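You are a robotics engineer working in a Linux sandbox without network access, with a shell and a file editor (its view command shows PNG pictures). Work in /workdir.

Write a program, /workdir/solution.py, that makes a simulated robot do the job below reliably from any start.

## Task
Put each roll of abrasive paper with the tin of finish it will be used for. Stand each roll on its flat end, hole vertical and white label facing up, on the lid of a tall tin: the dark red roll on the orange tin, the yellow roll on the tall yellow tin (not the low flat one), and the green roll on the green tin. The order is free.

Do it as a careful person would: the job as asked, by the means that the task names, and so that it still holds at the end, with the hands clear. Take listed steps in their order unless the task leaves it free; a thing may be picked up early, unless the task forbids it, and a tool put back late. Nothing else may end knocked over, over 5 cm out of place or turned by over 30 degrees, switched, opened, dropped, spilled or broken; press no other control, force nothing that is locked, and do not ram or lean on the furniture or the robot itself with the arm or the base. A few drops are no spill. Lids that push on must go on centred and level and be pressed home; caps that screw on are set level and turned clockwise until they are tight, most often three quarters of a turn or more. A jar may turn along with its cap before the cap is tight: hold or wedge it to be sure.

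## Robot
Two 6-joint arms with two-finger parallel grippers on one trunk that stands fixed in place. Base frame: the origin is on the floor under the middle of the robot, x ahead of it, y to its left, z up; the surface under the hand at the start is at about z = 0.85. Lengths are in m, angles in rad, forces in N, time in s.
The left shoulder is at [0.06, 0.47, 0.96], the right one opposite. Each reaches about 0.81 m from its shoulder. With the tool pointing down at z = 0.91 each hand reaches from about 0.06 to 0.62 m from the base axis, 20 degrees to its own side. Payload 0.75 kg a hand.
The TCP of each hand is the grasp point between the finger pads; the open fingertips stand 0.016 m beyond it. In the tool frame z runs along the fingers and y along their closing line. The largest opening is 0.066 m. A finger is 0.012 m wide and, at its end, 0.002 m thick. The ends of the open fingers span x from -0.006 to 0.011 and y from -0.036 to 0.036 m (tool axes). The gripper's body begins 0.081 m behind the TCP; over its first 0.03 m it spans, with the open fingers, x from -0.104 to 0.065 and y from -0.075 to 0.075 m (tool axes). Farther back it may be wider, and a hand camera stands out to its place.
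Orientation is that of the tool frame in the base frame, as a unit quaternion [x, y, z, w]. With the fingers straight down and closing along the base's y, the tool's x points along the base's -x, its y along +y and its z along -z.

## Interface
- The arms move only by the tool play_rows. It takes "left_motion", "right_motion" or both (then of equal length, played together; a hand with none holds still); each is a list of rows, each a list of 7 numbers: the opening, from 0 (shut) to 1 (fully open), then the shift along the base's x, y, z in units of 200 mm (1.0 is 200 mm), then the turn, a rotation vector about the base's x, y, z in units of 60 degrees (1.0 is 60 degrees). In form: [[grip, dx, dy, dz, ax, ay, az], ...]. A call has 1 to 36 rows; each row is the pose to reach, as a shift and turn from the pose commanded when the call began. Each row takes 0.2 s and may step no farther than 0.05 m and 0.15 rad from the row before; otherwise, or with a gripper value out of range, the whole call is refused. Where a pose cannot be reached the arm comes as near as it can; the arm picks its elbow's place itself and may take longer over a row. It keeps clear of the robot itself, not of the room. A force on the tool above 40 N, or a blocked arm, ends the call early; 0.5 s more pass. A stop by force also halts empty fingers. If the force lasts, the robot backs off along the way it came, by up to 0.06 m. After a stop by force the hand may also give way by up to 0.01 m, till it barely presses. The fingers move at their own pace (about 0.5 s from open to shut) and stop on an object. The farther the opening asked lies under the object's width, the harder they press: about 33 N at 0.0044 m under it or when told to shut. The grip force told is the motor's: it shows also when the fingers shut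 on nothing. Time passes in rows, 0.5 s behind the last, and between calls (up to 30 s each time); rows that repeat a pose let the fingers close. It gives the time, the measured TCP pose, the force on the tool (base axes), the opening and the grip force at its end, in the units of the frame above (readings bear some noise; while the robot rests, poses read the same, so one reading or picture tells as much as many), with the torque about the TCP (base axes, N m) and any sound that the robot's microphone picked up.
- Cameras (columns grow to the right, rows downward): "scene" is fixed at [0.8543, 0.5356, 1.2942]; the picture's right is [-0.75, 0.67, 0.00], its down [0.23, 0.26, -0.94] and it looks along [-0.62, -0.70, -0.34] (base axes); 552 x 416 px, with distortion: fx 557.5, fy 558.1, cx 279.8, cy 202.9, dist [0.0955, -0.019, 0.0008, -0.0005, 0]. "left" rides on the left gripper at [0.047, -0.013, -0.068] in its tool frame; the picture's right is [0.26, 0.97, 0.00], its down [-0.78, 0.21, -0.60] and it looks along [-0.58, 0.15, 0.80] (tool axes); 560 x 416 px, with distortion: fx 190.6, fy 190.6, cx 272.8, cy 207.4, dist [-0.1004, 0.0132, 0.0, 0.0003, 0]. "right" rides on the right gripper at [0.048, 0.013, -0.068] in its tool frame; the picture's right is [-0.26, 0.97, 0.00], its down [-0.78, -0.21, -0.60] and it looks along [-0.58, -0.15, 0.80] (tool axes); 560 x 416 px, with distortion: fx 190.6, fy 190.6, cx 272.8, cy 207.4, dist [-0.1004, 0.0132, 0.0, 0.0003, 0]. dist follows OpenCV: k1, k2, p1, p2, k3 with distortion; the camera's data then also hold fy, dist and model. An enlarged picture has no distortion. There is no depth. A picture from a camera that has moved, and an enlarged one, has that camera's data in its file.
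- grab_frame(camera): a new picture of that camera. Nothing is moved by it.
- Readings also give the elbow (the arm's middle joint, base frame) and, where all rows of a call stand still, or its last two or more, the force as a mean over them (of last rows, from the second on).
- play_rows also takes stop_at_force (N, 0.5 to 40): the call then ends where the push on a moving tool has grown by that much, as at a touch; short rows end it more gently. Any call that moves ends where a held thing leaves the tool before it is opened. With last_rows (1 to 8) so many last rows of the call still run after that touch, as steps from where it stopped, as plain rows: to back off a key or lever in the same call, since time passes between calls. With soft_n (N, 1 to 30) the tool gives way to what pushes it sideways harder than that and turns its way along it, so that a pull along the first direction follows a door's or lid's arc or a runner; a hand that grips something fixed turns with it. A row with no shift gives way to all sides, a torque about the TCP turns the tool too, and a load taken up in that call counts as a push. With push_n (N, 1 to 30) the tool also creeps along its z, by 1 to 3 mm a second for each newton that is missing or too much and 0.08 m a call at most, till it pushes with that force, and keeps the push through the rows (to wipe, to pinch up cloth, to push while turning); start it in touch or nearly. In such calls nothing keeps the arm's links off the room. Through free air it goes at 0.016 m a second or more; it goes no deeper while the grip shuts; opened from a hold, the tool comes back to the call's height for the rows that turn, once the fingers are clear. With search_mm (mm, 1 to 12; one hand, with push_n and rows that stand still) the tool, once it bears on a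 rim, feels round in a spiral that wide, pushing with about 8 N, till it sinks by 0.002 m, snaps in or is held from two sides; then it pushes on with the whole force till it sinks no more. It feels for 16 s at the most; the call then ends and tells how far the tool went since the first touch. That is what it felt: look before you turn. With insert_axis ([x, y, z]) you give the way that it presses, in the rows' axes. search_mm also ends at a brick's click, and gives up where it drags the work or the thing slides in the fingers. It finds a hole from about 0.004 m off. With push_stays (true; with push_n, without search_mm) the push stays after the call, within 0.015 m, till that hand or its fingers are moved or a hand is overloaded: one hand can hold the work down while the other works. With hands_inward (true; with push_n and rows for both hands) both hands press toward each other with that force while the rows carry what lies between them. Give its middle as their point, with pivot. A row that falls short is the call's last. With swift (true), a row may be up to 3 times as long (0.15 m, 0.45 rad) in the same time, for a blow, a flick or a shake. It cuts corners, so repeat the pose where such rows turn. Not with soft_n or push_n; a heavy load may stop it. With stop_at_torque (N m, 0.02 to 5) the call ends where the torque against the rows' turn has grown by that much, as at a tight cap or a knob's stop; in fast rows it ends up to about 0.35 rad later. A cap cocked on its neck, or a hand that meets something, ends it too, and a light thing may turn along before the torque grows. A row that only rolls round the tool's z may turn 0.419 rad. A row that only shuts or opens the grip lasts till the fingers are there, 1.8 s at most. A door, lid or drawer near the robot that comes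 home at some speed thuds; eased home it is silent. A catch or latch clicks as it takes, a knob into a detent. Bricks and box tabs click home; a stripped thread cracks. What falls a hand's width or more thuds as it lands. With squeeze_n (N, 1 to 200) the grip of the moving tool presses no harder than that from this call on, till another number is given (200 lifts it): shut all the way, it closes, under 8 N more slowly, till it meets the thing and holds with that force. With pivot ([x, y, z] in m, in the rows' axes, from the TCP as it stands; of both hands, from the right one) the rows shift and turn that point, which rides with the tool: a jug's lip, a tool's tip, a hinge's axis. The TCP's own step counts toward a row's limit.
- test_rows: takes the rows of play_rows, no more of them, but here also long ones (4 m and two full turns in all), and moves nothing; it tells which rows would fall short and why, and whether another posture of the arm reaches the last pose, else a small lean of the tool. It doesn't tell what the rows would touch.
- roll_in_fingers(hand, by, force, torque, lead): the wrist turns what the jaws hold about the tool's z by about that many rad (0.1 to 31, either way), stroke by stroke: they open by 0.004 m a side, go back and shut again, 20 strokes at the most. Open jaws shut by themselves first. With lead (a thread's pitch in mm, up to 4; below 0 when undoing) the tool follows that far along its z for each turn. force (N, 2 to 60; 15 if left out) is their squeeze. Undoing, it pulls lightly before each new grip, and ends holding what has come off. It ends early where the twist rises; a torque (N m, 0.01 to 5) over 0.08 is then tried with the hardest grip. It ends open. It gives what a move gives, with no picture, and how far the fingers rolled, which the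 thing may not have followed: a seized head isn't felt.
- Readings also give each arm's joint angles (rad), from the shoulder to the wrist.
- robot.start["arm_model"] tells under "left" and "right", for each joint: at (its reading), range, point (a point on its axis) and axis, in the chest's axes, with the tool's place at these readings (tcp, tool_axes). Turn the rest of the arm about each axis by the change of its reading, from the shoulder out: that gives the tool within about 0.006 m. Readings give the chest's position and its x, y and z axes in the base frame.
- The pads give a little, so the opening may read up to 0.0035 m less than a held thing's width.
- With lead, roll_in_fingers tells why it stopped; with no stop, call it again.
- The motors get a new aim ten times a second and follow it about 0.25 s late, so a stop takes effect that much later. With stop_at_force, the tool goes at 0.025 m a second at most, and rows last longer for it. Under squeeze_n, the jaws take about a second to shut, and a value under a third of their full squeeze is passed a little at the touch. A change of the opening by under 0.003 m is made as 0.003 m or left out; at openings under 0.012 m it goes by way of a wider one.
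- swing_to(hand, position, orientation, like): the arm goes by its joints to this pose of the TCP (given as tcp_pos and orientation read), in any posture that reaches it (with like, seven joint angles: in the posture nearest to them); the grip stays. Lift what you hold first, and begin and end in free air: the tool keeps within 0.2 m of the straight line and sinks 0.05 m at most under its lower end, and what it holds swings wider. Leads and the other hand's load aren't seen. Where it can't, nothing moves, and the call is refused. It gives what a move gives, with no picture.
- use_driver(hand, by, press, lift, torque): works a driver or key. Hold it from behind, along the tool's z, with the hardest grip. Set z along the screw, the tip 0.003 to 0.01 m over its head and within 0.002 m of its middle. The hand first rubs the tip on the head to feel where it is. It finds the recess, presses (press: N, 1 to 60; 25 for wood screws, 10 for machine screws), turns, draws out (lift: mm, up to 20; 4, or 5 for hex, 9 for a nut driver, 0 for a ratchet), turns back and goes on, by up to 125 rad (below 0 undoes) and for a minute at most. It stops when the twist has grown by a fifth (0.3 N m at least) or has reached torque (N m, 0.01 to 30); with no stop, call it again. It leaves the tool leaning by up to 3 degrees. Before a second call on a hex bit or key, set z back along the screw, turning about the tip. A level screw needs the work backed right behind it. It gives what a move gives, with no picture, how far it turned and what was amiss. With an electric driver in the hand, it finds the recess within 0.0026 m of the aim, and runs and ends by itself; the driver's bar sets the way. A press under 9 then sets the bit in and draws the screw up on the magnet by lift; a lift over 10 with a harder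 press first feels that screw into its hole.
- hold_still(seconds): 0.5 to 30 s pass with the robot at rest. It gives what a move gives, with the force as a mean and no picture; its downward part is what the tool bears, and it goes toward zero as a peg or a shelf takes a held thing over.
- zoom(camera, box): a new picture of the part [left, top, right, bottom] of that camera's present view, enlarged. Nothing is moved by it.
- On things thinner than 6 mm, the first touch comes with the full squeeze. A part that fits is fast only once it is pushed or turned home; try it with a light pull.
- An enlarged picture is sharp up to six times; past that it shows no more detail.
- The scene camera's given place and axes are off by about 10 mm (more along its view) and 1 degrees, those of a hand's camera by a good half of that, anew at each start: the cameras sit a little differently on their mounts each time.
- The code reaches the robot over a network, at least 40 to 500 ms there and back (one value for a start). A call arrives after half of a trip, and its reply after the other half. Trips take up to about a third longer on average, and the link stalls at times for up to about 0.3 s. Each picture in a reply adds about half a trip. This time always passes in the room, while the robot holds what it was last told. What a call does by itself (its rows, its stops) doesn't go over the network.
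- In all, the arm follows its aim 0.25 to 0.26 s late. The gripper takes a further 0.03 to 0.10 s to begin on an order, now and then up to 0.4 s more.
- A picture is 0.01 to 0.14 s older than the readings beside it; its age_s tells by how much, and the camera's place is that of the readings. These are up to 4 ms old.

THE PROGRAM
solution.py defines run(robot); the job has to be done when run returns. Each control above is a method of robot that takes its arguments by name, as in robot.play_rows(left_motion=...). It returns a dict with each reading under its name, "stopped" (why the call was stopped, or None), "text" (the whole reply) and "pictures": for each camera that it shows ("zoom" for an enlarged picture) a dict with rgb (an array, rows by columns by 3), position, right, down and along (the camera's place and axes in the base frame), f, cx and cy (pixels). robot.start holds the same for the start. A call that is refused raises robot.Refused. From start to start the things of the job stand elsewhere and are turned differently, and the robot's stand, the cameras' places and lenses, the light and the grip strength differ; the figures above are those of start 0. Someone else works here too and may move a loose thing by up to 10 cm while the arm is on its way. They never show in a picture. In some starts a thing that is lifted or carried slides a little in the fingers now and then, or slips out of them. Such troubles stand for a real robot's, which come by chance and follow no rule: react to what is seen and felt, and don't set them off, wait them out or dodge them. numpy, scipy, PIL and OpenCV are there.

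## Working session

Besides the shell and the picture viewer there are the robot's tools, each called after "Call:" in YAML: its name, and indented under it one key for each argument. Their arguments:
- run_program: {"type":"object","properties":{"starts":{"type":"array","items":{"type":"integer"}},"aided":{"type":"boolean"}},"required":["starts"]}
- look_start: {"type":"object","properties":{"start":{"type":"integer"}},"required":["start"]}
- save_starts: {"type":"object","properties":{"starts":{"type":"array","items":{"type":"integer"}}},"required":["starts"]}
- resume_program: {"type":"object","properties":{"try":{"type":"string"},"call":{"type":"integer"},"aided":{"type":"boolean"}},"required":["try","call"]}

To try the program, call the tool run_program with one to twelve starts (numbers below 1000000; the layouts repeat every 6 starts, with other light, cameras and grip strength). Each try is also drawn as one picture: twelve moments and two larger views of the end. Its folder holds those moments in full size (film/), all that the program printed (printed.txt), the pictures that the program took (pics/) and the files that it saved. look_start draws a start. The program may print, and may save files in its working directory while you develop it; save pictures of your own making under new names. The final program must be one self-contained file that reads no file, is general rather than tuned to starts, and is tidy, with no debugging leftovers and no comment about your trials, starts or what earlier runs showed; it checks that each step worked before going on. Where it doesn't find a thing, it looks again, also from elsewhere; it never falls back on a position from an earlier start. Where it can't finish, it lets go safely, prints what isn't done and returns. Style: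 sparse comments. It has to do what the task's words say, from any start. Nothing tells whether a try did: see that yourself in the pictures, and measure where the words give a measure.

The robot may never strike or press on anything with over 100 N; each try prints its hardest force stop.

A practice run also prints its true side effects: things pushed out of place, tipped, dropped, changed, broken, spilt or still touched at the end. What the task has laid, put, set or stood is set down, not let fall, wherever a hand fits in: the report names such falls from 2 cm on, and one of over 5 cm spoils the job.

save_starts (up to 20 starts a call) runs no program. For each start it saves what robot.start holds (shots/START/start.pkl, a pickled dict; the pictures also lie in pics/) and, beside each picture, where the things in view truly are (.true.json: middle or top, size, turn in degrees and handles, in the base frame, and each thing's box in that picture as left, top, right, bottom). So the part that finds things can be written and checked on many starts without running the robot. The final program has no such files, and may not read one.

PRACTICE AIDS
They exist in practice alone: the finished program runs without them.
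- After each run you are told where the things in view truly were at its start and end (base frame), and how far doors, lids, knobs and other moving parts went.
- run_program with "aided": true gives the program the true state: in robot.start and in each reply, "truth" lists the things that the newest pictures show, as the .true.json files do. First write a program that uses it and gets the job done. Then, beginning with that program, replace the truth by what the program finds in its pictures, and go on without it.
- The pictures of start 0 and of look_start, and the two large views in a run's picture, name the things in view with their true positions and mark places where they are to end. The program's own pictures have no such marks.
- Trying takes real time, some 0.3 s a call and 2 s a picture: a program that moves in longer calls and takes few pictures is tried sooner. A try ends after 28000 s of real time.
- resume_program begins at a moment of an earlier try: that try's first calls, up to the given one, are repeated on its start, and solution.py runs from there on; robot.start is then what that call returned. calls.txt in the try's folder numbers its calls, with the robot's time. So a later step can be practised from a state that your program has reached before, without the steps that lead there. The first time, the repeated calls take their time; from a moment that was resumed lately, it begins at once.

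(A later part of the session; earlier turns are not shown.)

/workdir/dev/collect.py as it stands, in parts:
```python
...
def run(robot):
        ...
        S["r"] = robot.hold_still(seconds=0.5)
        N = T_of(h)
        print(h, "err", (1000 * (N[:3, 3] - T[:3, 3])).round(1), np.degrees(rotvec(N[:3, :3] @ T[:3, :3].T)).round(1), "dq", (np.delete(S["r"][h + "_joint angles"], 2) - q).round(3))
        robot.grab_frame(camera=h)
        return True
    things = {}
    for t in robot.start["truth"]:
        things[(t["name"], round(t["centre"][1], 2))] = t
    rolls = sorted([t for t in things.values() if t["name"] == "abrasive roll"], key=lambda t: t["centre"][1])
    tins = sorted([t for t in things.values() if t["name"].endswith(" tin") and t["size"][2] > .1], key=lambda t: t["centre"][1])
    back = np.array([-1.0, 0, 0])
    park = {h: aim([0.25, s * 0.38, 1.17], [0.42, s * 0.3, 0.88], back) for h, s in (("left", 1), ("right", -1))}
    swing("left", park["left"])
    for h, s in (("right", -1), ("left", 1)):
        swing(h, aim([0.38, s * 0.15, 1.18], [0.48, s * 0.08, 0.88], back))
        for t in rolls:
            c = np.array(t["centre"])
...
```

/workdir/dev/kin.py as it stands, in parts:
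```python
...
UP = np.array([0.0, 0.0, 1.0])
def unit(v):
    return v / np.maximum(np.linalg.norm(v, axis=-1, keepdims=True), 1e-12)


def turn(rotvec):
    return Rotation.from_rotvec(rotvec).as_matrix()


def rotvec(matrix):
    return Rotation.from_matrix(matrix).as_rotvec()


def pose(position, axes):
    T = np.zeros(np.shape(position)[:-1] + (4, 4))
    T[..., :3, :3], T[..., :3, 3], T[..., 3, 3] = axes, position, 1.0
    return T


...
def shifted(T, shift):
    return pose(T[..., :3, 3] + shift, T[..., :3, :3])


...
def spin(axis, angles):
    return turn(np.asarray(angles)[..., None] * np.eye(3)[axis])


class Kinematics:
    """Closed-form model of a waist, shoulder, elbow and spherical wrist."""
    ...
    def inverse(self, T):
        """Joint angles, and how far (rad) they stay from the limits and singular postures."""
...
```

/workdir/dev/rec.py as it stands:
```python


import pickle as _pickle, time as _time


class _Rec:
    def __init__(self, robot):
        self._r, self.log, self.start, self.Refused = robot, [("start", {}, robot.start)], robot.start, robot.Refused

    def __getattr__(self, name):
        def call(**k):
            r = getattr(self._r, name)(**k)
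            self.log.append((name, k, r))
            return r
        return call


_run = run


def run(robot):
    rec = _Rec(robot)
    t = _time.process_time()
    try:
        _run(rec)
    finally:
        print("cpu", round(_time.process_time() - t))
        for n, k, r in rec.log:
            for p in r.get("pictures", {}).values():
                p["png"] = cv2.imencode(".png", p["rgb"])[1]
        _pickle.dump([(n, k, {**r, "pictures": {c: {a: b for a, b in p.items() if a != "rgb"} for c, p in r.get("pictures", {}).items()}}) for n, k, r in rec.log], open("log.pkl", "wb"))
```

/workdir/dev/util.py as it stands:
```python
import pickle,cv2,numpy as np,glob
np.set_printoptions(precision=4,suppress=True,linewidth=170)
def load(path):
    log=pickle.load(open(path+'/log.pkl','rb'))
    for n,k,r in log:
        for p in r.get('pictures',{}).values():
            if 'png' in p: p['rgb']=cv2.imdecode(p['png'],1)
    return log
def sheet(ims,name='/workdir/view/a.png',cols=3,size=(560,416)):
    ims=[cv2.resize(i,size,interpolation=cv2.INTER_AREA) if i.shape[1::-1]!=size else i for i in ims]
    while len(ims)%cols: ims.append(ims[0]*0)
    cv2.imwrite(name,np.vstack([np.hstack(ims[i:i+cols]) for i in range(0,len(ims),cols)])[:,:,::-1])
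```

```bash
cd /workdir/dev; cat > vis.py <<'E'


TABLE_Z = 0.85
ROLL_R, HOLE_R, ROLL_H = 0.050, 0.026, 0.036
TIN_R, TIN_H = 0.055, 0.118
WRAP_R, WRAP_LOW, WRAP_HIGH = 0.0545, -0.053, 0.049
LID_Z = TABLE_Z + TIN_H

# Typical colours as (ln R/G, ln G/B).
CHROMA = {
    ("roll", "red"): (0.53, 0.17), ("roll", "yellow"): (0.16, 0.55), ("roll", "green"): (-0.30, 0.19),
    ("tin", "red"): (0.63, 0.48), ("tin", "yellow"): (0.18, 0.56), ("tin", "green"): (-0.22, 0.24),
}


def chroma(rgb):
    log = np.log(np.maximum(rgb, 0) + 6.0)
    return log[..., :2] - log[..., 1:]


def likeness(values, colour, spread=1.0):
    """1 for the same colour, falling off more slowly with saturation than with hue."""
    along = unit(np.array(colour))
    d = values - colour
    return np.exp(-0.5 * ((d @ along / 0.12) ** 2 + (d @ [-along[1], along[0]] / 0.075) ** 2) / spread ** 2)


def perpendiculars(axis, towards):
    first = unit(towards - (towards * axis).sum(-1, keepdims=True) * axis + 1e-7 * np.cross(axis, [0.6, 0.7, 0.3]))
    return first, np.cross(axis, first)


class View:
    """A picture with its camera; 'correction' moves the camera to where it is believed to be."""

    def __init__(self, picture, correction=np.eye(4)):
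        self.rgb = cv2.GaussianBlur(picture["rgb"].astype(np.float32), (0, 0), 0.7)
        self.chroma = chroma(cv2.GaussianBlur(self.rgb, (0, 0), 0.9))
        axes = np.stack([picture["right"], picture["down"], picture["along"]], -1)
        self.pose = correction @ pose(np.array(picture["position"]), turn(rotvec(axes)))
        self.eye = self.pose[:3, 3]
        self.f, self.fy = picture["f"], picture.get("fy", picture["f"])
        self.cx, self.cy = picture["cx"], picture["cy"]
        self.dist = picture.get("dist", np.zeros(5))
        self.free = np.zeros(self.rgb.shape[:2], np.float32)
        self.free[3:-3, 3:-3] = 1

    def project(self, points):
        p = (points - self.eye) @ self.pose[:3, :3]
        depth = np.maximum(p[..., 2], 1e-4)
        x, y = p[..., 0] / depth, p[..., 1] / depth
        k1, k2, p1, p2, k3 = self.dist
        r2 = np.minimum(x * x + y * y, 6.0)
        gain = 1 + r2 * (k1 + r2 * (k2 + r2 * k3))
        u = self.cx + self.f * (x * gain + 2 * p1 * x * y + p2 * (r2 + 2 * x * x))
        v = self.cy + self.fy * (y * gain + 2 * p2 * x * y + p1 * (r2 + 2 * y * y))
        return np.clip(np.stack([u, v], -1), -3000, 3000)

    def sample(self, image, points):
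        uv = self.project(points).astype(np.float32)
        flat = np.resize(uv, (-(-uv.size // 2048), 1024, 2))
        out = cv2.remap(image.astype(np.float32, copy=False), flat, None, cv2.INTER_LINEAR)
        return out.reshape((-1,) + image.shape[2:])[:uv.size // 2].reshape(uv.shape[:-1] + image.shape[2:])

    def hide(self, points):
        hull = cv2.convexHull(self.project(points).astype(np.int32))
        cv2.fillConvexPoly(self.free, hull, 0)
        cv2.polylines(self.free, [hull], True, 0, 5)


def outline(kind, centre, axis, eye, n):
    """Points on the border of a thing's coloured surface, their outward normals and whether they face the eye."""
    centre, axis = centre[..., None, :], axis[..., None, :]
    first, second = perpendiculars(axis, eye - centre)
    height = ((eye - centre) * axis).sum(-1, keepdims=True)
    radius = ROLL_R if kind == "roll" else WRAP_R
    graze = np.arccos(np.minimum(radius / np.maximum(((eye - centre) * first).sum(-1, keepdims=True), 1e-6), 1))
    parts = []

    def arc(angles, r, level, outward, valid=True):
        radial = np.cos(angles) * first + np.sin(angles) * second
        parts.append((centre + r * radial + level * axis, np.cross(axis, radial), outward(radial), valid))

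    def sides(low, high, m):
        for angle in (graze, -graze):
            radial = np.cos(angle) * first + np.sin(angle) * second
            parts.append((centre + radius * radial + np.linspace(low, high, m)[:, None] * axis, axis, radial, graze > 0.3))

    s = (np.arange(n)[:, None] + 0.5) / n * 2 - 1
    if kind == "roll":
        near = np.where(height > 0, 0.5, -0.5) * ROLL_H
        face_seen = np.abs(height) > ROLL_H / 2
        level = np.where(np.abs(s * np.pi) < graze, -near, near)
        arc(s * np.pi, ROLL_R, level, lambda radial: ROLL_R * radial + level * axis)
        ring = (np.arange(2 * n // 3)[:, None] + 0.5) / (2 * n // 3) * 2 * np.pi
        arc(ring, HOLE_R, near, lambda radial: -radial, face_seen & (np.abs(height) - ROLL_H / 2 > 0.2 * np.linalg.norm(eye - centre, axis=-1, keepdims=True)))
        sides(-0.3 * ROLL_H, 0.3 * ROLL_H, max(2, n // 12))
    else:
        arc(s[::2] * graze * 0.95, WRAP_R, WRAP_HIGH, lambda radial: axis, graze > 0.3)
        arc(s[::2] * graze * 0.95, WRAP_R, WRAP_LOW, lambda radial: -axis, graze > 0.3)
        sides(WRAP_LOW + 0.01, WRAP_HIGH - 0.01, n // 4)
    points, tangent, hint, valid = (np.concatenate([np.broadcast_to(part[i], part[0].shape) for part in parts], -2) for i in range(4))
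    normal = unit(np.cross(tangent, points - eye))
    return points, normal * np.sign((normal * hint).sum(-1, keepdims=True)), valid[..., 0]


def find_edges(view, points, normals, reach, weigh):
    """Offset (m) and strength of the best edge along each normal, and the size of a pixel there."""
    pixel = 1e-3 / np.maximum(np.linalg.norm(view.project(points + 1e-3 * normals) - view.project(points), axis=-1), 1e-3)
    step = np.maximum(reach / 12, 0.4 * pixel)
    line = points[:, None] + (np.arange(-19, 20) * step[:, None])[..., None] * normals[:, None]
    rgb = view.sample(view.rgb, line)
    inner = (rgb[:, :25] + rgb[:, 1:26] + rgb[:, 2:27]) / 3
    outer = (rgb[:, 12:37] + rgb[:, 13:38] + rgb[:, 14:39]) / 3
    slope = np.linalg.norm(rgb[:, 9:34] + rgb[:, 8:33] - rgb[:, 6:31] - rgb[:, 5:30], axis=-1)
    peak = np.zeros(slope.shape, bool)
    peak[:, 1:-1] = (slope[:, 1:-1] >= slope[:, :-2]) & (slope[:, 1:-1] > slope[:, 2:])
    contrast = slope / (np.linalg.norm(inner, axis=-1) + 30)
    strength = peak * contrast / (contrast + 0.15) * weigh(inner, outer)
    best = np.clip((strength * np.exp(-0.5 * (np.arange(-12, 13) / 11) ** 2)).argmax(1), 1, 23)
    row = np.arange(len(points))
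    a, b, c = slope[row, best - 1], slope[row, best], slope[row, best + 1]
    offset = (best - 12 + np.clip(0.5 * (a - c) / np.minimum(a - 2 * b + c, -1e-6), -0.5, 0.5)) * step
    found = points + offset[:, None] * normals
    free = (view.sample(view.free, points) > 0.99) & (view.sample(view.free, found) > 0.99)
    return offset, strength[row, best], pixel, free


def robust_solve(jacobian, offset, weight, scale, prior, prior_offset):
    x, w = np.zeros(jacobian.shape[1]), weight / (1 + (offset / (3 * scale)) ** 2)
    for _ in range(6):
        A = jacobian.T * (w / scale ** 2)
        x = np.linalg.solve(A @ jacobian + prior.T @ prior, A @ offset + prior.T @ prior_offset)
        w = weight / (1 + ((offset - jacobian @ x) / scale) ** 2) ** 2
    return x


class Thing:
    def __init__(self, kind, colour, centre, axis, score=0.0):
        self.kind, self.colour, self.centre, self.axis, self.score = kind, colour, centre, axis, score

    def moved(self, T):
        return Thing(self.kind, self.colour, T[:3, :3] @ self.centre + T[:3, 3], T[:3, :3] @ self.axis, self.score)


def fit(view, guess, reaches=(0.010, 0.007, 0.005, 0.003, 0.002, 0.0015), tilt_sd=0.3):
    """Pulls the outline of the guess onto the picture's edges; the score is the share of it that then lies on them."""
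    centre, axis = guess.centre, guess.axis
    typical = np.array(CHROMA[guess.kind, guess.colour])
    for reach in reaches + reaches[-1:]:
        points, normals, valid = outline(guess.kind, centre, axis, view.eye, 96)
        points, normals = points[valid], normals[valid]
        inside = points - 0.005 * normals
        seen = view.sample(view.chroma, inside)[view.sample(view.free, inside) > 0.99]
        seen = seen[likeness(seen, typical, 1.6) > 0.15]
        if len(seen) < 12:
            return Thing(guess.kind, guess.colour, centre, axis)
        own = np.median(seen, 0)
        offset, strength, pixel, free = find_edges(
            view, points, normals, reach,
            lambda inner, outer: likeness(chroma(inner), own, 1.2) * (1 - 0.85 * likeness(chroma(outer), own, 0.8)))
        a, b = perpendiculars(axis, np.array([1.0, 0, 0]))
        lever = np.cross(points - centre, normals)
        jacobian = np.column_stack([normals, lever @ a, lever @ b])
        drift = np.cross(axis, guess.axis)
        x = robust_solve(jacobian, offset, strength * free, np.maximum(0.8 * pixel, reach / 4),
                         np.diag([40, 40, 40, 1 / tilt_sd, 1 / tilt_sd]), np.array([0, 0, 0, drift @ a, drift @ b]) / tilt_sd)
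        centre, axis = centre + x[:3], turn(x[3] * a + x[4] * b) @ axis
    miss = (offset - jacobian @ x) / np.maximum(pixel, 0.0007)
    hit = np.exp(-0.5 * miss ** 2) * np.minimum(strength / 0.3, 1) * free
    result = Thing(guess.kind, guess.colour, centre, axis, hit.sum() / max(free.sum(), 0.5 * len(free)) * likeness(own, typical, 4.0))
    result.own = own
    return result


def rough_scores(view, kind, colour, centres, axes):
    like = cv2.GaussianBlur(likeness(view.chroma, CHROMA[kind, colour], 1.2).astype(np.float32), (0, 0), 1.0)
    scores = []
    for i in range(0, len(centres), 4000):
        points, normals, valid = outline(kind, centres[i:i + 4000], axes[i:i + 4000], view.eye, 18)
        valid = valid & (view.sample(view.free, points) > 0.99)
        gain = view.sample(like, points - 0.008 * normals) - 0.8 * view.sample(like, points + 0.008 * normals)
        scores.append((gain * valid).sum(-1) / np.maximum(valid.sum(-1), 0.75 * valid.shape[-1]))
    return np.concatenate(scores)


def best_fit(view, kind, colour, centres, axes, tries=8, **options):
    best = Thing(kind, colour, np.zeros(3), UP)
    if len(centres):
        scores = rough_scores(view, kind, colour, centres, axes)
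        for _ in range(tries):
            i = scores.argmax()
            if scores[i] < 0.1:
                break
            best = max(best, fit(view, Thing(kind, colour, centres[i], axes[i]), **options), key=lambda t: t.score)
            scores[(np.linalg.norm(centres - centres[i], axis=-1) < 0.03) & (np.abs(axes @ axes[i]) > 0.88)] = 0
    return best


def rest_height(axis):
    return ROLL_H / 2 * np.abs(axis[..., 2]) + ROLL_R * np.hypot(axis[..., 0], axis[..., 1])


def search(view, kind, colour, around=(0.48, 0.0), within=0.65):
    """Best match for a tin standing on the bench, or for a roll lying there in any way or on a lid."""
    span = np.arange(-within, within, 0.01)
    grid = np.stack(np.meshgrid(around[0] + span, around[1] + span), -1).reshape(-1, 2)
    grid = grid[(grid[:, 0] > 0.15) & (grid[:, 0] < 0.85)]
    like = likeness(view.chroma, CHROMA[kind, colour], 1.2) * view.free
    stances = [(TABLE_Z + TIN_H / 2, UP[None])]
    if kind == "roll":
        stances = [(TABLE_Z + ROLL_H / 2, UP[None]), (LID_Z + ROLL_H / 2, UP[None])]
        for tilt, count, sweep in ((0.4, 7, 2), (0.8, 12, 2), (1.2, 14, 2), (np.pi / 2, 8, 1)):
            axes = spin(2, np.arange(count) / count * sweep * np.pi) @ [np.sin(tilt), 0, np.cos(tilt)]
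            stances.append((TABLE_Z + rest_height(axes[0]), axes))
    centres, axes = [], []
    for height, options in stances:
        spots = np.column_stack([grid, np.full(len(grid), height)])
        a, b = perpendiculars(unit(spots - view.eye), np.array([0.3, 0.9, 0.1]))
        share = np.mean([view.sample(like, spots + 0.032 * (np.cos(t) * a + np.sin(t) * b)) for t in np.arange(10) * np.pi / 5], 0)
        order = np.argsort(-share)[:500]
        spots = spots[order[share[order] > 0.15]]
        centres.append(np.repeat(spots, len(options), 0))
        axes.append(np.tile(options, (len(spots), 1)))
    return best_fit(view, kind, colour, np.concatenate(centres), np.concatenate(axes), tilt_sd=0.3 if kind == "roll" else 0.03)
E
cat > devlib.py <<'E'
import sys
sys.path.insert(0,'/workdir/dev')
from util import *
for _f in ('kin','vis'): exec(open(f'/workdir/dev/{_f}.py').read())
def draw(im,view,t,col=(0,255,255),sc=1):
    p,n,v=outline(t.kind,t.centre,t.axis,view.eye,96)
    for u in view.project(p[v]): cv2.circle(im,(int((u[0]+.5)*sc*16-8),int((u[1]+.5)*sc*16-8)),10,col,-1,cv2.LINE_AA,4)
    u=view.project(t.centre)*sc;cv2.putText(im,f'{t.score:.2f}',(int(u[0])-12,int(u[1])+4),0,.4,(255,255,255))
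TINS={'varnish tin':'red','shellac tin':'yellow','hard wax oil tin':'green'}
def layout(s):
    import json
    out={};rolls={}
    for c in('scene','left','right'):
      for k in (0,6,12):
        for t in json.load(open(f'/workdir/shots/{s%6+k}/pics/000_{c}.true.json'))['things']:
            if t['name'] in TINS: out['tin',TINS[t['name']]]=Thing('tin',TINS[t['name']],np.array(t['centre']),UP)
            if t['name']=='abrasive roll': rolls[t['centre'][1]]=t
    for col,y,n in zip(('red','green','yellow'),sorted(rolls),([0,-.7986,.6018],[0,.7986,.6018],[-.7547,0,.656])):
        out['roll',col]=Thing('roll',col,np.array(rolls[y]['centre']),unit(np.array(n)))
    return out
E
cd ..; cat > /tmp/t.py <<'E'
import sys;sys.path.insert(0,'dev')
from devlib import *
import time
ims=[]
for s in (6,7,9):
    L=layout(s)
    for n,k,r in load(f'runs/004_start{s}')[1:]:
        for c,p in r['pictures'].items():
            v=View(p);im=p['rgb'].copy();t0=time.time();line=''
            for key in CHROMA:
                t=search(v,*key)
                if t.score>.3:
                    draw(im,v,t,(0,255,255) if t.score>.55 else (255,0,255))
                    line+=f' {key[0][0]}{key[1][0]} {t.score:.2f} {np.round(1000*(t.centre-L[key].centre)).astype(int)} {np.degrees(np.arccos(abs(t.axis@L[key].axis))):.0f}|'
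            print(s,c[0],f'{time.time()-t0:.1f}',line);ims.append(im)
sheet(ims[:9])
E
python3 /tmp/t.py
```

```text
6 r 1.0  rr 0.89 [ 7 -2 -6] 1| ry 0.39 [178  19  -3] 56| rg 0.97 [ 4 -1 -3] 1| tr 0.60 [ 11   1 -16] 1| ty 0.72 [-2  3  2] 0| tg 0.72 [ 3  3 -4] 1|
6 r 1.1  rr 0.92 [ 4  7 -2] 1| ry 0.76 [-1 29 -5] 3| rg 0.57 [ 1 16  6] 15| tr 0.72 [ 4 11  1] 2| ty 0.50 [-2 15  3] 1| tg 0.50 [ 4 19 -1] 1|
6 r 1.0  rr 0.94 [ 5  7 -2] 1| ry 0.76 [ 2 -9  4] 19| rg 0.52 [214 162  10] 45| tr 0.70 [ 5 10  2] 3| ty 0.55 [-6 -3  7] 0| tg 0.53 [ 4 16  2] 1|
6 r 0.7  rr 0.47 [  11 -120  -44] 39| rg 0.87 [-6 -3 -3] 1| tr 0.47 [-2 -2 -3] 1| tg 0.35 [-192  -90   38] 1|Traceback (most recent call last):
  File "/tmp/t.py", line 11, in <module>
    t=search(v,*key)
  File "<string>", line 225, in search
  File "<string>", line 195, in best_fit
  File "<string>", line 154, in fit
  File "<string>", line 62, in sample
cv2.error: OpenCV(4.12.0) /io/opencv/modules/imgproc/src/imgwarp.cpp:1703: error: (-215:Assertion failed) !_map1.empty() in function 'remap'
```

```bash
cd /workdir; sed -i 's|flat = np.resize(uv, (-(-uv.size // 2048), 1024, 2))|flat = np.resize(uv, (uv.size // 2048 + 1, 1024, 2))|' dev/vis.py; sed -i 's/if t.score>.3:/if t.score>.45:/' /tmp/t.py; python3 /tmp/t.py
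```

```text
6 r 0.9  rr 0.89 [ 7 -2 -6] 1| rg 0.97 [ 4 -1 -3] 1| tr 0.60 [ 11   1 -16] 1| ty 0.72 [-2  3  2] 0| tg 0.72 [ 3  3 -4] 1|
6 r 1.0  rr 0.92 [ 4  7 -2] 1| ry 0.76 [-1 29 -5] 3| rg 0.57 [ 1 16  6] 15| tr 0.72 [ 4 11  1] 2| ty 0.50 [-2 15  3] 1| tg 0.50 [ 4 19 -1] 1|
6 r 1.0  rr 0.94 [ 5  7 -2] 1| ry 0.76 [ 2 -9  4] 19| rg 0.52 [214 162  10] 45| tr 0.70 [ 5 10  2] 3| ty 0.55 [-6 -3  7] 0| tg 0.53 [ 4 16  2] 1|
6 r 0.7  rr 0.47 [  11 -120  -44] 39| rg 0.87 [-6 -3 -3] 1| tr 0.47 [-2 -2 -3] 1|
6 l 0.8  rr 0.54 [ 384 -322   19] 30| ry 0.94 [12  2 -7] 5| rg 0.61 [ 14 -13 -43] 27| tr 0.49 [  8  -5 -14] 1| ty 0.79 [ 12  -2 -10] 2| tg 0.56 [ 15  -8 -19] 1|
6 l 0.9  ry 0.92 [12  0 -8] 5| rg 0.77 [  8  -2 -13] 3| ty 0.78 [12 -4 -7] 1|
6 l 0.9  ry 0.90 [12  0 -8] 5| rg 0.70 [  7  -1 -11] 3| ty 0.79 [13 -5 -6] 1|
6 s 1.1  rr 0.90 [ 7 25 -8] 3| ry 0.74 [ 14 102 -34] 3| rg 0.75 [350 680  -9] 38| tr 0.84 [ 8 25 -5] 2| ty 0.48 [ 8 17 -7] 0| tg 0.45 [ 73 512   5] 1|
7 r 1.0  rr 0.96 [6 8 0] 1| ry 0.87 [ 6  5 14] 5| rg 0.78 [7 9 3] 2| tr 0.75 [7 7 0] 1| ty 0.80 [10 11  9] 2| tg 0.68 [9 9 3] 2|
7 r 1.0  rr 0.94 [-4 17  4] 3| ry 0.70 [ 6 55  5] 3| rg 0.66 [  8 117 -40] 30| tr 0.76 [-2 15  1] 2| ty 0.63 [ 4 19 16] 1|
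7 r 1.1  rr 0.95 [-3 14  3] 3| ry 0.77 [ 7 27 13] 3| rg 0.58 [  5 154 -29] 42| tr 0.67 [ 0 12  3] 3| ty 0.71 [10 29 13] 2|
7 l 1.0  rr 0.84 [-10 -47 -21] 4| ry 0.89 [-12  -8   4] 7| rg 0.98 [-18  -9   7] 3| tr 0.70 [-17 -18   2] 1| ty 0.76 [-11 -12  -2] 3| tg 0.68 [-15 -14  -3] 3|
7 l 0.8  rr 0.67 [-14 -28  -6] 8| rg 0.96 [-10   6   7] 2| tr 0.58 [ 237 -515   16] 1| tg 0.78 [-7  2  5] 1|
7 l 0.8  rr 0.52 [-20 -48   3] 20| rg 0.85 [-9  6  8] 2| tr 0.54 [ 267 -568   -1] 1| tg 0.83 [-5  3  5] 1|
7 l 0.8  ry 0.89 [-12  -9   3] 6| rg 0.88 [-15 -10   8] 3| ty 0.75 [-10 -11   0] 1|
7 l 0.7  ry 0.87 [-10  -8   4] 6| rg 0.72 [-14  -6  12] 6| ty 0.69 [-9 -9  3] 1|
7 s 1.1  rr 0.72 [-22  16 -27] 1| ry 0.74 [-24  19 -32] 5| tr 0.82 [-21  17 -26] 0| ty 0.50 [-24  21 -31] 0| tg 0.66 [-24  27 -29] 1|
9 r 1.1  rr 0.95 [30 -4  4] 4| ry 0.98 [  2  -6 -19] 7| rg 0.97 [19 -4 -5] 7| tr 0.75 [28 13 14] 5| ty 0.81 [ -5   9 -13] 5| tg 0.70 [14 16  9] 4|
9 r 1.2  rr 0.96 [  1  -9 -10] 4| rg 0.53 [-17  -1 -15] 14| tr 0.57 [-4 15  2] 5| ty 0.63 [-50 -12 -21] 4|
9 r 1.2  rr 0.97 [-2 -5 -9] 4| rg 0.49 [148  71  -6] 65| tr 0.53 [-5 22  1] 4| ty 0.75 [-57   7 -26] 5|
9 l 1.0  rr 0.84 [ 16 -47  -3] 11| ry 0.91 [-10 -10   1] 6| rg 0.99 [ -1 -11  11] 3| tr 0.85 [ 6 -7  7] 4| ty 0.70 [-13  -5  -6] 3| tg 0.73 [-2 -4  0] 3|
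9 l 0.9  rr 0.50 [ -5 -77   1] 22| rg 0.79 [-3 -3  7] 2| tg 0.87 [-2  5 -3] 2|
9 l 0.9  ry 0.97 [-4 -4  1] 5| rg 0.90 [ 9 -4 11] 3| ty 0.82 [-8  4 -4] 2|
9 l 0.8  ry 0.96 [-2 -3  2] 4| rg 0.89 [12 -3 12] 3| ty 0.58 [ 16  10 -17] 4|
9 s 1.0  rr 0.93 [ -4   1 -12] 2| tr 0.83 [ -4   7 -11] 2| tg 0.55 [ -4  13 -16] 1|
```

View /workdir/view/a.png

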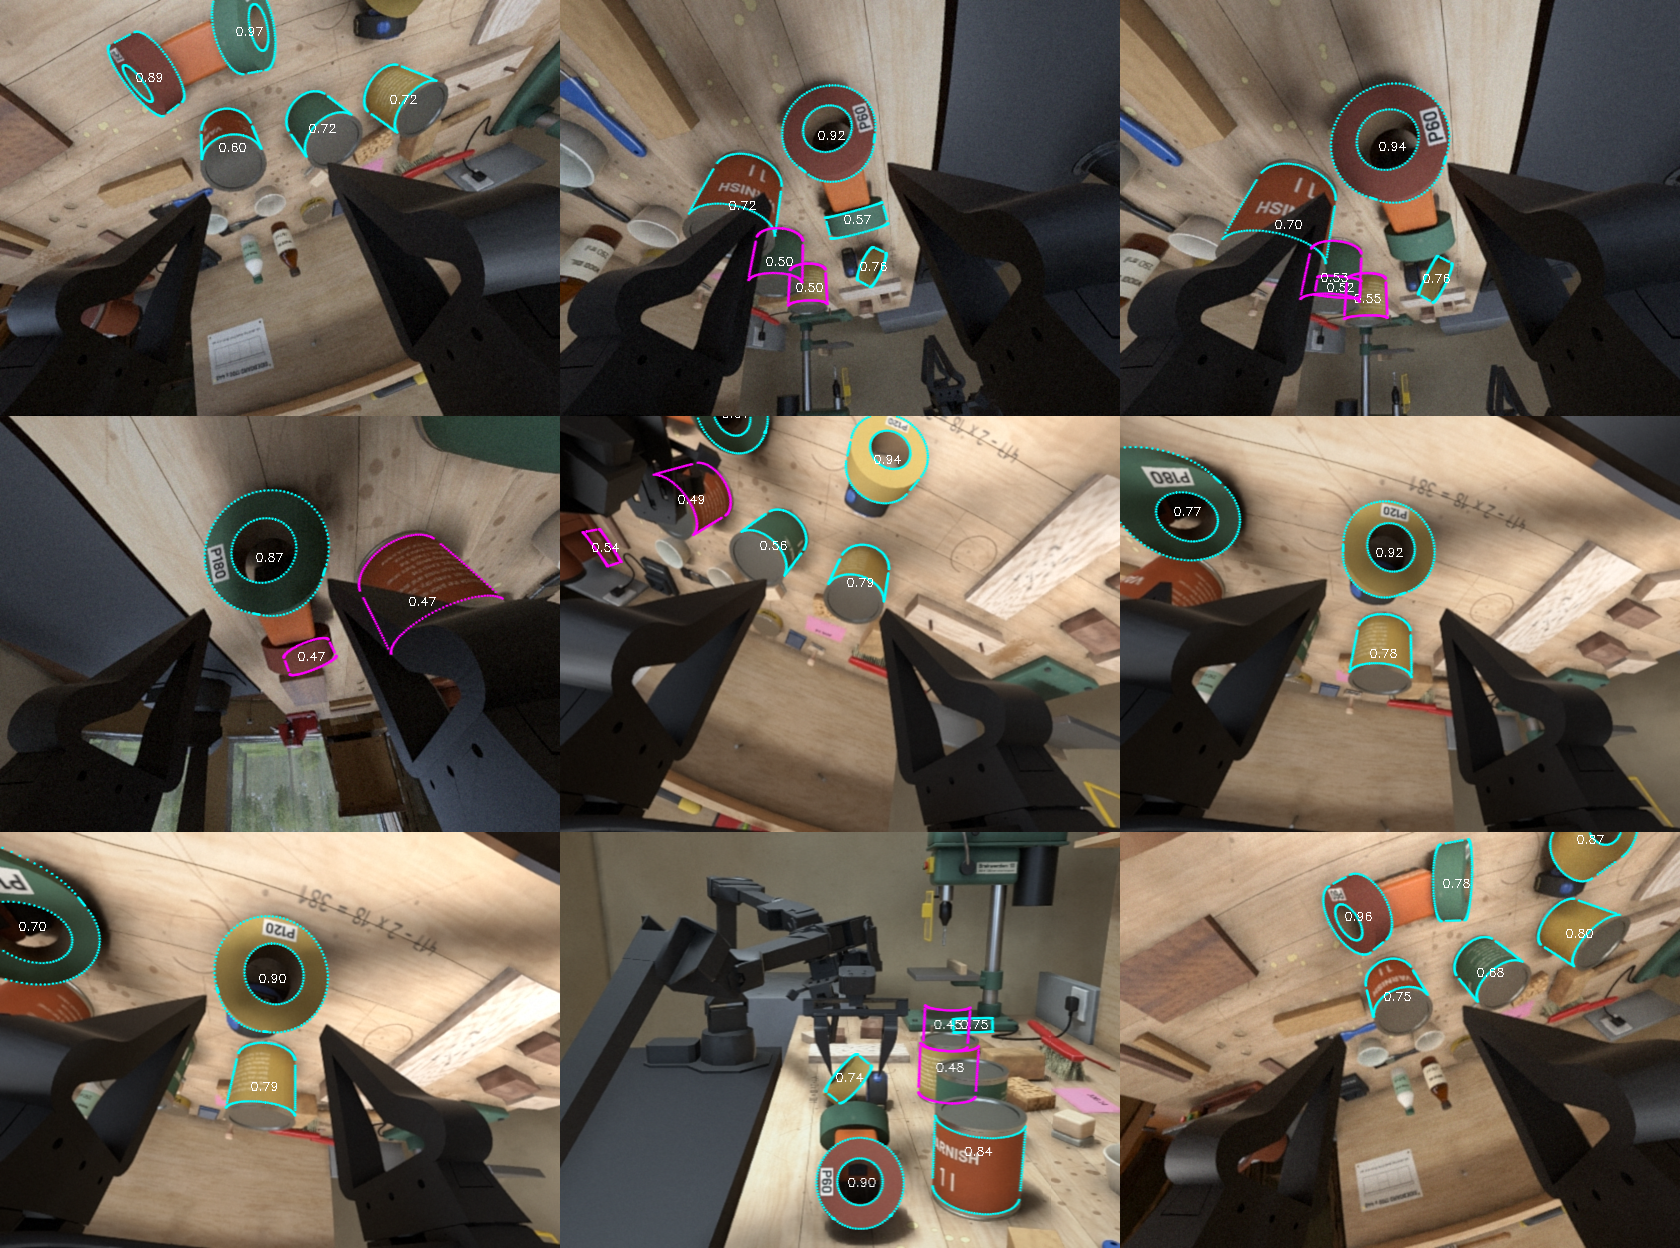

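```bash
cd /workdir/dev; cat > collect2.py <<'E'


def aim(position, target, up):
    z = unit(np.array(target) - position)
    x = unit(up - (up @ z) * z)
    return pose(np.array(position), np.stack([x, np.cross(z, x), z], -1))


def run(robot):
    out = open("out.txt", "w")
    S = {"r": robot.start}
    kin = {h: Kinematics(robot.start["arm_model"][h], np.array(robot.start["chest position"])) for h in ("left", "right")}
    def T_of(h):
        return pose(np.array(S["r"][h + "_tcp_pos"]), Rotation.from_quat(S["r"][h + "_orientation"]).as_matrix())
    def report(h, tag):
        T = S[h]; N = T_of(h); q = kin[h].inverse(T)[0]
        print(h, tag, S["r"]["time_s"], "err", (1000 * (N[:3, 3] - T[:3, 3])).round(1), "dq", (1000 * (np.delete(S["r"][h + "_joint angles"], 2) - q)).round(0), S["r"][h + "_ft_force"], file=out)
    def swing(h, T):
        q, slack = kin[h].inverse(T)
        if slack < 0.03:
            print("unreachable", h, T[:3, 3].round(3), q.round(2), slack, file=out); return False
        S["r"] = robot.swing_to(hand=h, position=T[:3, 3].tolist(), orientation=Rotation.from_matrix(T[:3, :3]).as_quat().tolist(), like=np.insert(q, 2, 0).tolist())
        S[h] = T
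        report(h, "swing")
        return True
    def step(h, d, n, grip=1.0):
        d = np.array(d)
        S["r"] = robot.play_rows(**{h + "_motion": [[grip, *(d * (i + 1) / n / 0.2).tolist(), 0, 0, 0] for i in range(n)]})
        S[h] = shifted(S[h], d); report(h, f"step {d} {n}")
    def hold(h, t):
        S["r"] = robot.hold_still(seconds=t); report(h, f"hold {t}")
    back = np.array([-1.0, 0, 0])
    for h, s in (("left", 1), ("right", -1)):
        swing(h, aim([0.33, s * 0.38, 1.15], [0.33, s * 0.36, 0.88], back))
        for g in (1.0, 0.7, 0.4):
            step(h, [0, 0, 0], 2, g)
            robot.grab_frame(camera=h)
        step(h, [0, 0, 0], 2, 1.0)
    sc = View(robot.start["pictures"]["scene"])
    for t in robot.grab_frame(camera="scene")["truth"]:
        if ("roll" in t["name"] or t["name"].endswith(" tin")) and "box" in t:
            b = t["box"]; c = [(b[0] + b[2]) / 2, (b[1] + b[3]) / 2]; r = 0.62 * max(b[2] - b[0], b[3] - b[1])
            if b[3] < 410 and b[2] < 548 and b[0] > 0:
                robot.zoom(camera="scene", box=[int(max(0, c[0] - r)), int(c[1] - r), int(min(552, c[0] + r)), int(min(416, c[1] + r))])
    h = "right"
    swing(h, aim([0.50, -0.05, 1.10], [0.60, 0.0, 0.93], np.array([1.0, 0.3, 0])))
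    robot.grab_frame(camera=h)
    for t in (0.5, 1, 2, 4): hold(h, t)
    step(h, [0, 0, -0.04], 3)
    for t in (0.5, 1, 2, 4): hold(h, t)
    for _ in range(3): step(h, [0, 0, -0.004], 1)
    for _ in range(5): step(h, [0, 0, 0.004], 1)
    step(h, [0, 0, 0.04], 3)
    for t in (0.5, 2): hold(h, t)
    for _ in range(5): step(h, [0, 0, -0.004], 1)
    for _ in range(3): step(h, [0.003, -0.003, 0], 1)
    for _ in range(3): step(h, [-0.003, -0.003, 0], 1)
    for _ in range(3): step(h, [0.003, 0.003, 0], 1)
    robot.grab_frame(camera=h)
    out.close()
E
cat kin.py vis.py collect2.py rec.py > ../solution.py
```

```text
(no output)
```

Call:
run_program:
  starts: [14,15]
  aided: true

```text
start 14: the program ran to its end; ended at 67 s after 54 calls; force stops 0; side effects: none; picture: runs/005_start14/film.png
truly, at the start (base frame, m): abrasive roll middle [0.35, -0.245, 0.901], turned -90.0 degrees; varnish tin middle [0.583, -0.201, 0.909], turned 4.0 degrees; abrasive roll middle [0.344, 0.134, 0.899], turned -89.0 degrees; shellac tin middle [0.533, 0.162, 0.909], turned -70.0 degrees; abrasive roll middle [0.35, -0.095, 0.901], turned -90.0 degrees; hard wax oil tin middle [0.502, -0.012, 0.909], turned -171.0 degrees; battery pack middle [0.35, -0.17, 0.885], turned -90.0 degrees; tape measure middle [0.4, 0.13, 0.883], turned -90.0 degrees; oak rail middle [0.52, -0.4, 0.865], turned -97.0 degrees; middle bench drawer middle [0.429, -0.075, 0.695], slid to 0.0 (shut 0.0, open 0.36); glue brush middle [0.62, -0.38, 0.857], turned -90.0 degrees
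truly, at the end (base frame, m): abrasive roll middle [0.35, -0.245, 0.901], turned -90.0 degrees; varnish tin middle [0.583, -0.201, 0.909], turned 4.0 degrees; abrasive roll middle [0.344, 0.134, 0.899], turned -89.0 degrees; shellac tin middle [0.533, 0.162, 0.909], turned -70.0 degrees; abrasive roll middle [0.35, -0.095, 0.901], turned -90.0 degrees; hard wax oil tin middle [0.502, -0.012, 0.909], turned -171.0 degrees; battery pack middle [0.35, -0.17, 0.885], turned -90.0 degrees; felt polishing block middle [0.7, -0.02, 0.871], turned -57.0 degrees; tape measure middle [0.4, 0.13, 0.883], turned -90.0 degrees; ash board middle [0.38, 0.45, 0.86], turned 0.0 degrees; oil dish middle [0.72, -0.17, 0.873], turned -90.0 degrees; right dowel middle [0.57, 0.36, 0.898], slid to 0.0 (shut 0.0, open 0.014); sanding block middle [0.68, 0.15, 0.865], turned -73.0 degrees; ash offcut middle [0.265, 0.59, 0.862], turned -60.0 degrees; left dowel middle [0.57, 0.5, 0.898], slid to 0.0 (shut 0.0, open 0.014); dowelled rail middle [0.57, 0.43, 0.87], turned -90.0 degrees
truly, parts that move: middle bench drawer slides from 0 (shut) to 360 (open) mm: 0 at the start, 0 to 0 on the way, 0 at the end; left dowel slides from 0 (shut) to 14 (open) mm: 0 at the start, 0 to 0 on the way, 0 at the end; right dowel slides from 0 (shut) to 14 (open) mm: 0 at the start, 0 to 0 on the way, 0 at the end
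cpu 0

start 15: the program ran to its end; ended at 72 s after 54 calls; force stops 0; side effects: none; picture: runs/005_start15/film.png
truly, at the start (base frame, m): abrasive roll middle [0.4, -0.195, 0.901], turned -90.0 degrees; varnish tin middle [0.599, -0.148, 0.909], turned -126.0 degrees; abrasive roll middle [0.394, 0.184, 0.899], turned -89.0 degrees; shellac tin middle [0.546, 0.261, 0.909], turned -102.0 degrees; abrasive roll middle [0.4, -0.045, 0.901], turned -90.0 degrees; hard wax oil tin middle [0.628, 0.025, 0.909], turned -179.0 degrees; battery pack middle [0.4, -0.12, 0.885], turned -90.0 degrees; tape measure middle [0.45, 0.18, 0.883], turned -90.0 degrees; ash board middle [0.43, 0.5, 0.86], turned 0.0 degrees; right dowel middle [0.62, 0.41, 0.898], slid to 0.0 (shut 0.0, open 0.014); oak rail middle [0.57, -0.35, 0.865], turned -97.0 degrees
truly, at the end (base frame, m): abrasive roll middle [0.4, -0.195, 0.901], turned -90.0 degrees; varnish tin middle [0.599, -0.148, 0.909], turned -126.0 degrees; abrasive roll middle [0.394, 0.184, 0.899], turned -89.0 degrees; shellac tin middle [0.546, 0.261, 0.909], turned -102.0 degrees; abrasive roll middle [0.4, -0.045, 0.901], turned -90.0 degrees; hard wax oil tin middle [0.628, 0.025, 0.909], turned -179.0 degrees; battery pack middle [0.4, -0.12, 0.885], turned -90.0 degrees; tape measure middle [0.45, 0.18, 0.883], turned -90.0 degrees; ash board middle [0.43, 0.5, 0.86], turned 0.0 degrees; felt polishing block middle [0.75, 0.03, 0.871], turned -57.0 degrees; oil dish middle [0.77, -0.12, 0.873], turned -90.0 degrees; oak rail middle [0.57, -0.35, 0.865], turned -97.0 degrees; right dowel middle [0.62, 0.41, 0.898], slid to 0.0 (shut 0.0, open 0.014); ash offcut middle [0.315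, 0.64, 0.862], turned -60.0 degrees; glue brush middle [0.67, -0.33, 0.857], turned -90.0 degrees; glue pot middle [0.75, -0.29, 0.873], turned -90.0 degrees
truly, parts that move: right dowel slides from 0 (shut) to 14 (open) mm: 0 at the start, 0 to 0 on the way, 0 at the end; left dowel slides from 0 (shut) to 14 (open) mm: 0 at the start, 0 to 0 on the way, 0 at the end
cpu 0
```

```bash
cd /workdir; tail -n +11 runs/005_start14/out.txt | cut -c7-; python3 - <<'E'
import sys;sys.path.insert(0,'dev')
from util import *
ims=[]
for s in (14,15):
    for n,k,r in load(f'runs/005_start{s}')[1:]:
        if n=='zoom': ims.append(cv2.resize(r['pictures']['zoom']['rgb'],(416,416)))
sheet(ims[:8],cols=4,size=(416,416))
E
```

```text
swing 20.2 err [-0.3 -1.7 -9.8] dq [-2.  2. 22.  4. -1.  7.] [-20.4, -22.2, -12.0]
hold 0.5 21.6 err [ 0.5 -0.5 -8.6] dq [-2.  9.  8.  4.  1.  0.] [-19.2, -21.9, -13.5]
hold 1 23.3 err [ 0.6 -0.3 -8.4] dq [-2.  9.  6.  4.  3.  0.] [-17.0, -19.9, -11.4]
hold 2 26.0 err [ 0.6 -0.1 -8.2] dq [-2.  9.  4.  4.  3.  0.] [-13.7, -15.4, -8.9]
hold 4 30.7 err [ 0.8  0.2 -8.6] dq [-2. 10.  3.  4.  3.  0.] [-10.3, -12.7, -6.4]
step [ 0.    0.   -0.04] 3 32.0 err [  2.5   2.1 -31. ] dq [-2. 51. -2.  4.  7. -3.] [23.2, 22.9, 7.0]
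hold 0.5 33.2 err [  2.4   2.1 -31.1] dq [-2. 50.  1.  4.  3. -3.] [21.8, 23.6, 8.6]
hold 1 34.9 err [  2.2   2.  -30.9] dq [-2. 48.  3.  4.  3. -3.] [19.7, 21.3, 5.9]
hold 2 37.6 err [  2.    1.8 -30.5] dq [-2. 46.  5.  4.  3. -3.] [16.8, 18.1, 5.3]
hold 4 42.3 err [  1.8   1.7 -29.7] dq [-0. 43.  6.  4.  1. -3.] [13.3, 14.7, 2.5]
step [ 0.     0.    -0.004] 1 43.2 err [  2.    2.2 -28.5] dq [-0. 46.  1.  6.  4. -5.] [20.1, 22.5, 6.7]
step [ 0.     0.    -0.004] 1 44.1 err [  1.9   2.2 -28.1] dq [-0. 48. -4.  5.  7. -5.] [20.3, 22.0, 6.7]
step [ 0.     0.    -0.004] 1 45.0 err [  1.9   2.2 -28.7] dq [-0. 48. -5.  5.  7. -5.] [21.3, 22.7, 6.6]
step [0.    0.    0.004] 1 45.8 err [  1.1   1.4 -33. ] dq [-0. 46. 12.  3. -0. -1.] [-0.9, -1.6, -7.7]
step [0.    0.    0.004] 1 46.7 err [  1.1   0.8 -32.9] dq [-0. 44. 16.  2. -1.  2.] [-3.2, -4.5, -9.1]
step [0.    0.    0.004] 1 47.6 err [  1.2   0.7 -31.2] dq [-0. 41. 15.  0.  0.  2.] [-3.8, -4.9, -9.4]
step [0.    0.    0.004] 1 48.5 err [  1.3   0.9 -28.4] dq [-0. 38. 15.  1. -0.  2.] [-6.0, -6.9, -9.2]
step [0.    0.    0.004] 1 49.4 err [  1.5   0.9 -26.8] dq [-0. 35. 15. -0. -2.  2.] [-7.3, -9.3, -9.2]
step [0.   0.   0.04] 3 50.7 err [ 0.5 -0.7 -8.6] dq [-0.  5. 16. -1. -2.  4.] [-20.4, -22.6, -14.9]
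hold 0.5 51.9 err [ 0.6 -0.5 -8.4] dq [-0.  7. 10. -1.  2.  4.] [-19.7, -23.1, -15.1]
hold 2 54.6 err [ 0.3 -0.1 -8.2] dq [-0.  9.  9. -1.  2.  4.] [-17.0, -18.2, -10.7]
step [ 0.     0.    -0.004] 1 55.5 err [  0.9   0.9 -10.9] dq [-0. 18. -4. -1.  7. -0.] [8.7, 10.3, 9.6]
step [ 0.     0.    -0.004] 1 56.4 err [  1.6   1.9 -15.7] dq [-0. 28. -6.  0. 10. -5.] [14.3, 15.0, 10.2]
step [ 0.     0.    -0.004] 1 57.2 err [  2.3   2.7 -22.9] dq [-0. 35.  2.  1.  5. -4.] [19.0, 20.2, 10.7]
step [ 0.     0.    -0.004] 1 58.1 err [  2.4   3.5 -24.2] dq [-0. 43. -9.  2.  9. -5.] [20.0, 22.3, 11.2]
step [ 0.     0.    -0.004] 1 59.0 err [  2.9   3.9 -29.2] dq [-0. 50. -5.  4.  7. -3.] [23.0, 25.2, 10.8]
step [ 0.003 -0.003  0.   ] 1 59.9 err [  1.8   4.9 -29.5] dq [ 4. 49. -4. -1.  7.  3.] [22.2, 24.7, 10.7]
step [ 0.003 -0.003  0.   ] 1 60.8 err [  2.3   4.7 -29.4] dq [ 3. 49. -4. -1.  7.  2.] [23.1, 25.3, 10.5]
step [ 0.003 -0.003  0.   ] 1 61.7 err [  2.5   4.1 -29.3] dq [ 2. 50. -5. -1.  8.  1.] [22.1, 25.3, 10.5]
step [-0.003 -0.003  0.   ] 1 62.6 err [  2.5   4.2 -30.7] dq [ 2. 49.  2.  2.  3. -2.] [23.2, 24.9, 9.9]
step [-0.003 -0.003  0.   ] 1 63.5 err [  2.8   4.5 -29.8] dq [ 2. 50. -3.  3.  5. -4.] [21.5, 24.2, 9.6]
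step [-0.003 -0.003  0.   ] 1 64.3 err [  3.    4.5 -29.5] dq [ 2. 53. -6.  4.  7. -3.] [22.8, 23.0, 10.4]
step [0.003 0.003 0.   ] 1 65.3 err [  0.6   2.  -22.7] dq [ 2. 30. 14.  3.  0.  0.] [-9.9, -10.0, -10.4]
step [0.003 0.003 0.   ] 1 66.2 err [-1.2  0.2 -8.7] dq [ 2.  6. 12.  2.  1.  2.] [-19.2, -20.4, -13.0]
step [0.003 0.003 0.   ] 1 67.1 err [-1.2 -0.2 -8.7] dq [ 2.  5. 14.  1.  1.  3.] [-20.9, -20.5, -14.2]Traceback (most recent call last):
  File "<stdin>", line 7, in <module>
  File "/workdir/dev/util.py", line 12, in sheet
    cv2.imwrite(name,np.vstack([np.hstack(ims[i:i+cols]) for i in range(0,len(ims),cols)])[:,:,::-1])
                     ~~~~~~~~~^^^^^^^^^^^^^^^^^^^^^^^^^^^^^^^^^^^^^^^^^^^^^^^^^^^^^^^^^^^^
    return _nx.concatenate(arrs, 0, dtype=dtype, casting=casting)
           ~~~~~~~~~~~~~~~^^^^^^^^^^^^^^^^^^^^^^^^^^^^^^^^^^^^^^^
ValueError: need at least one array to concatenate
```

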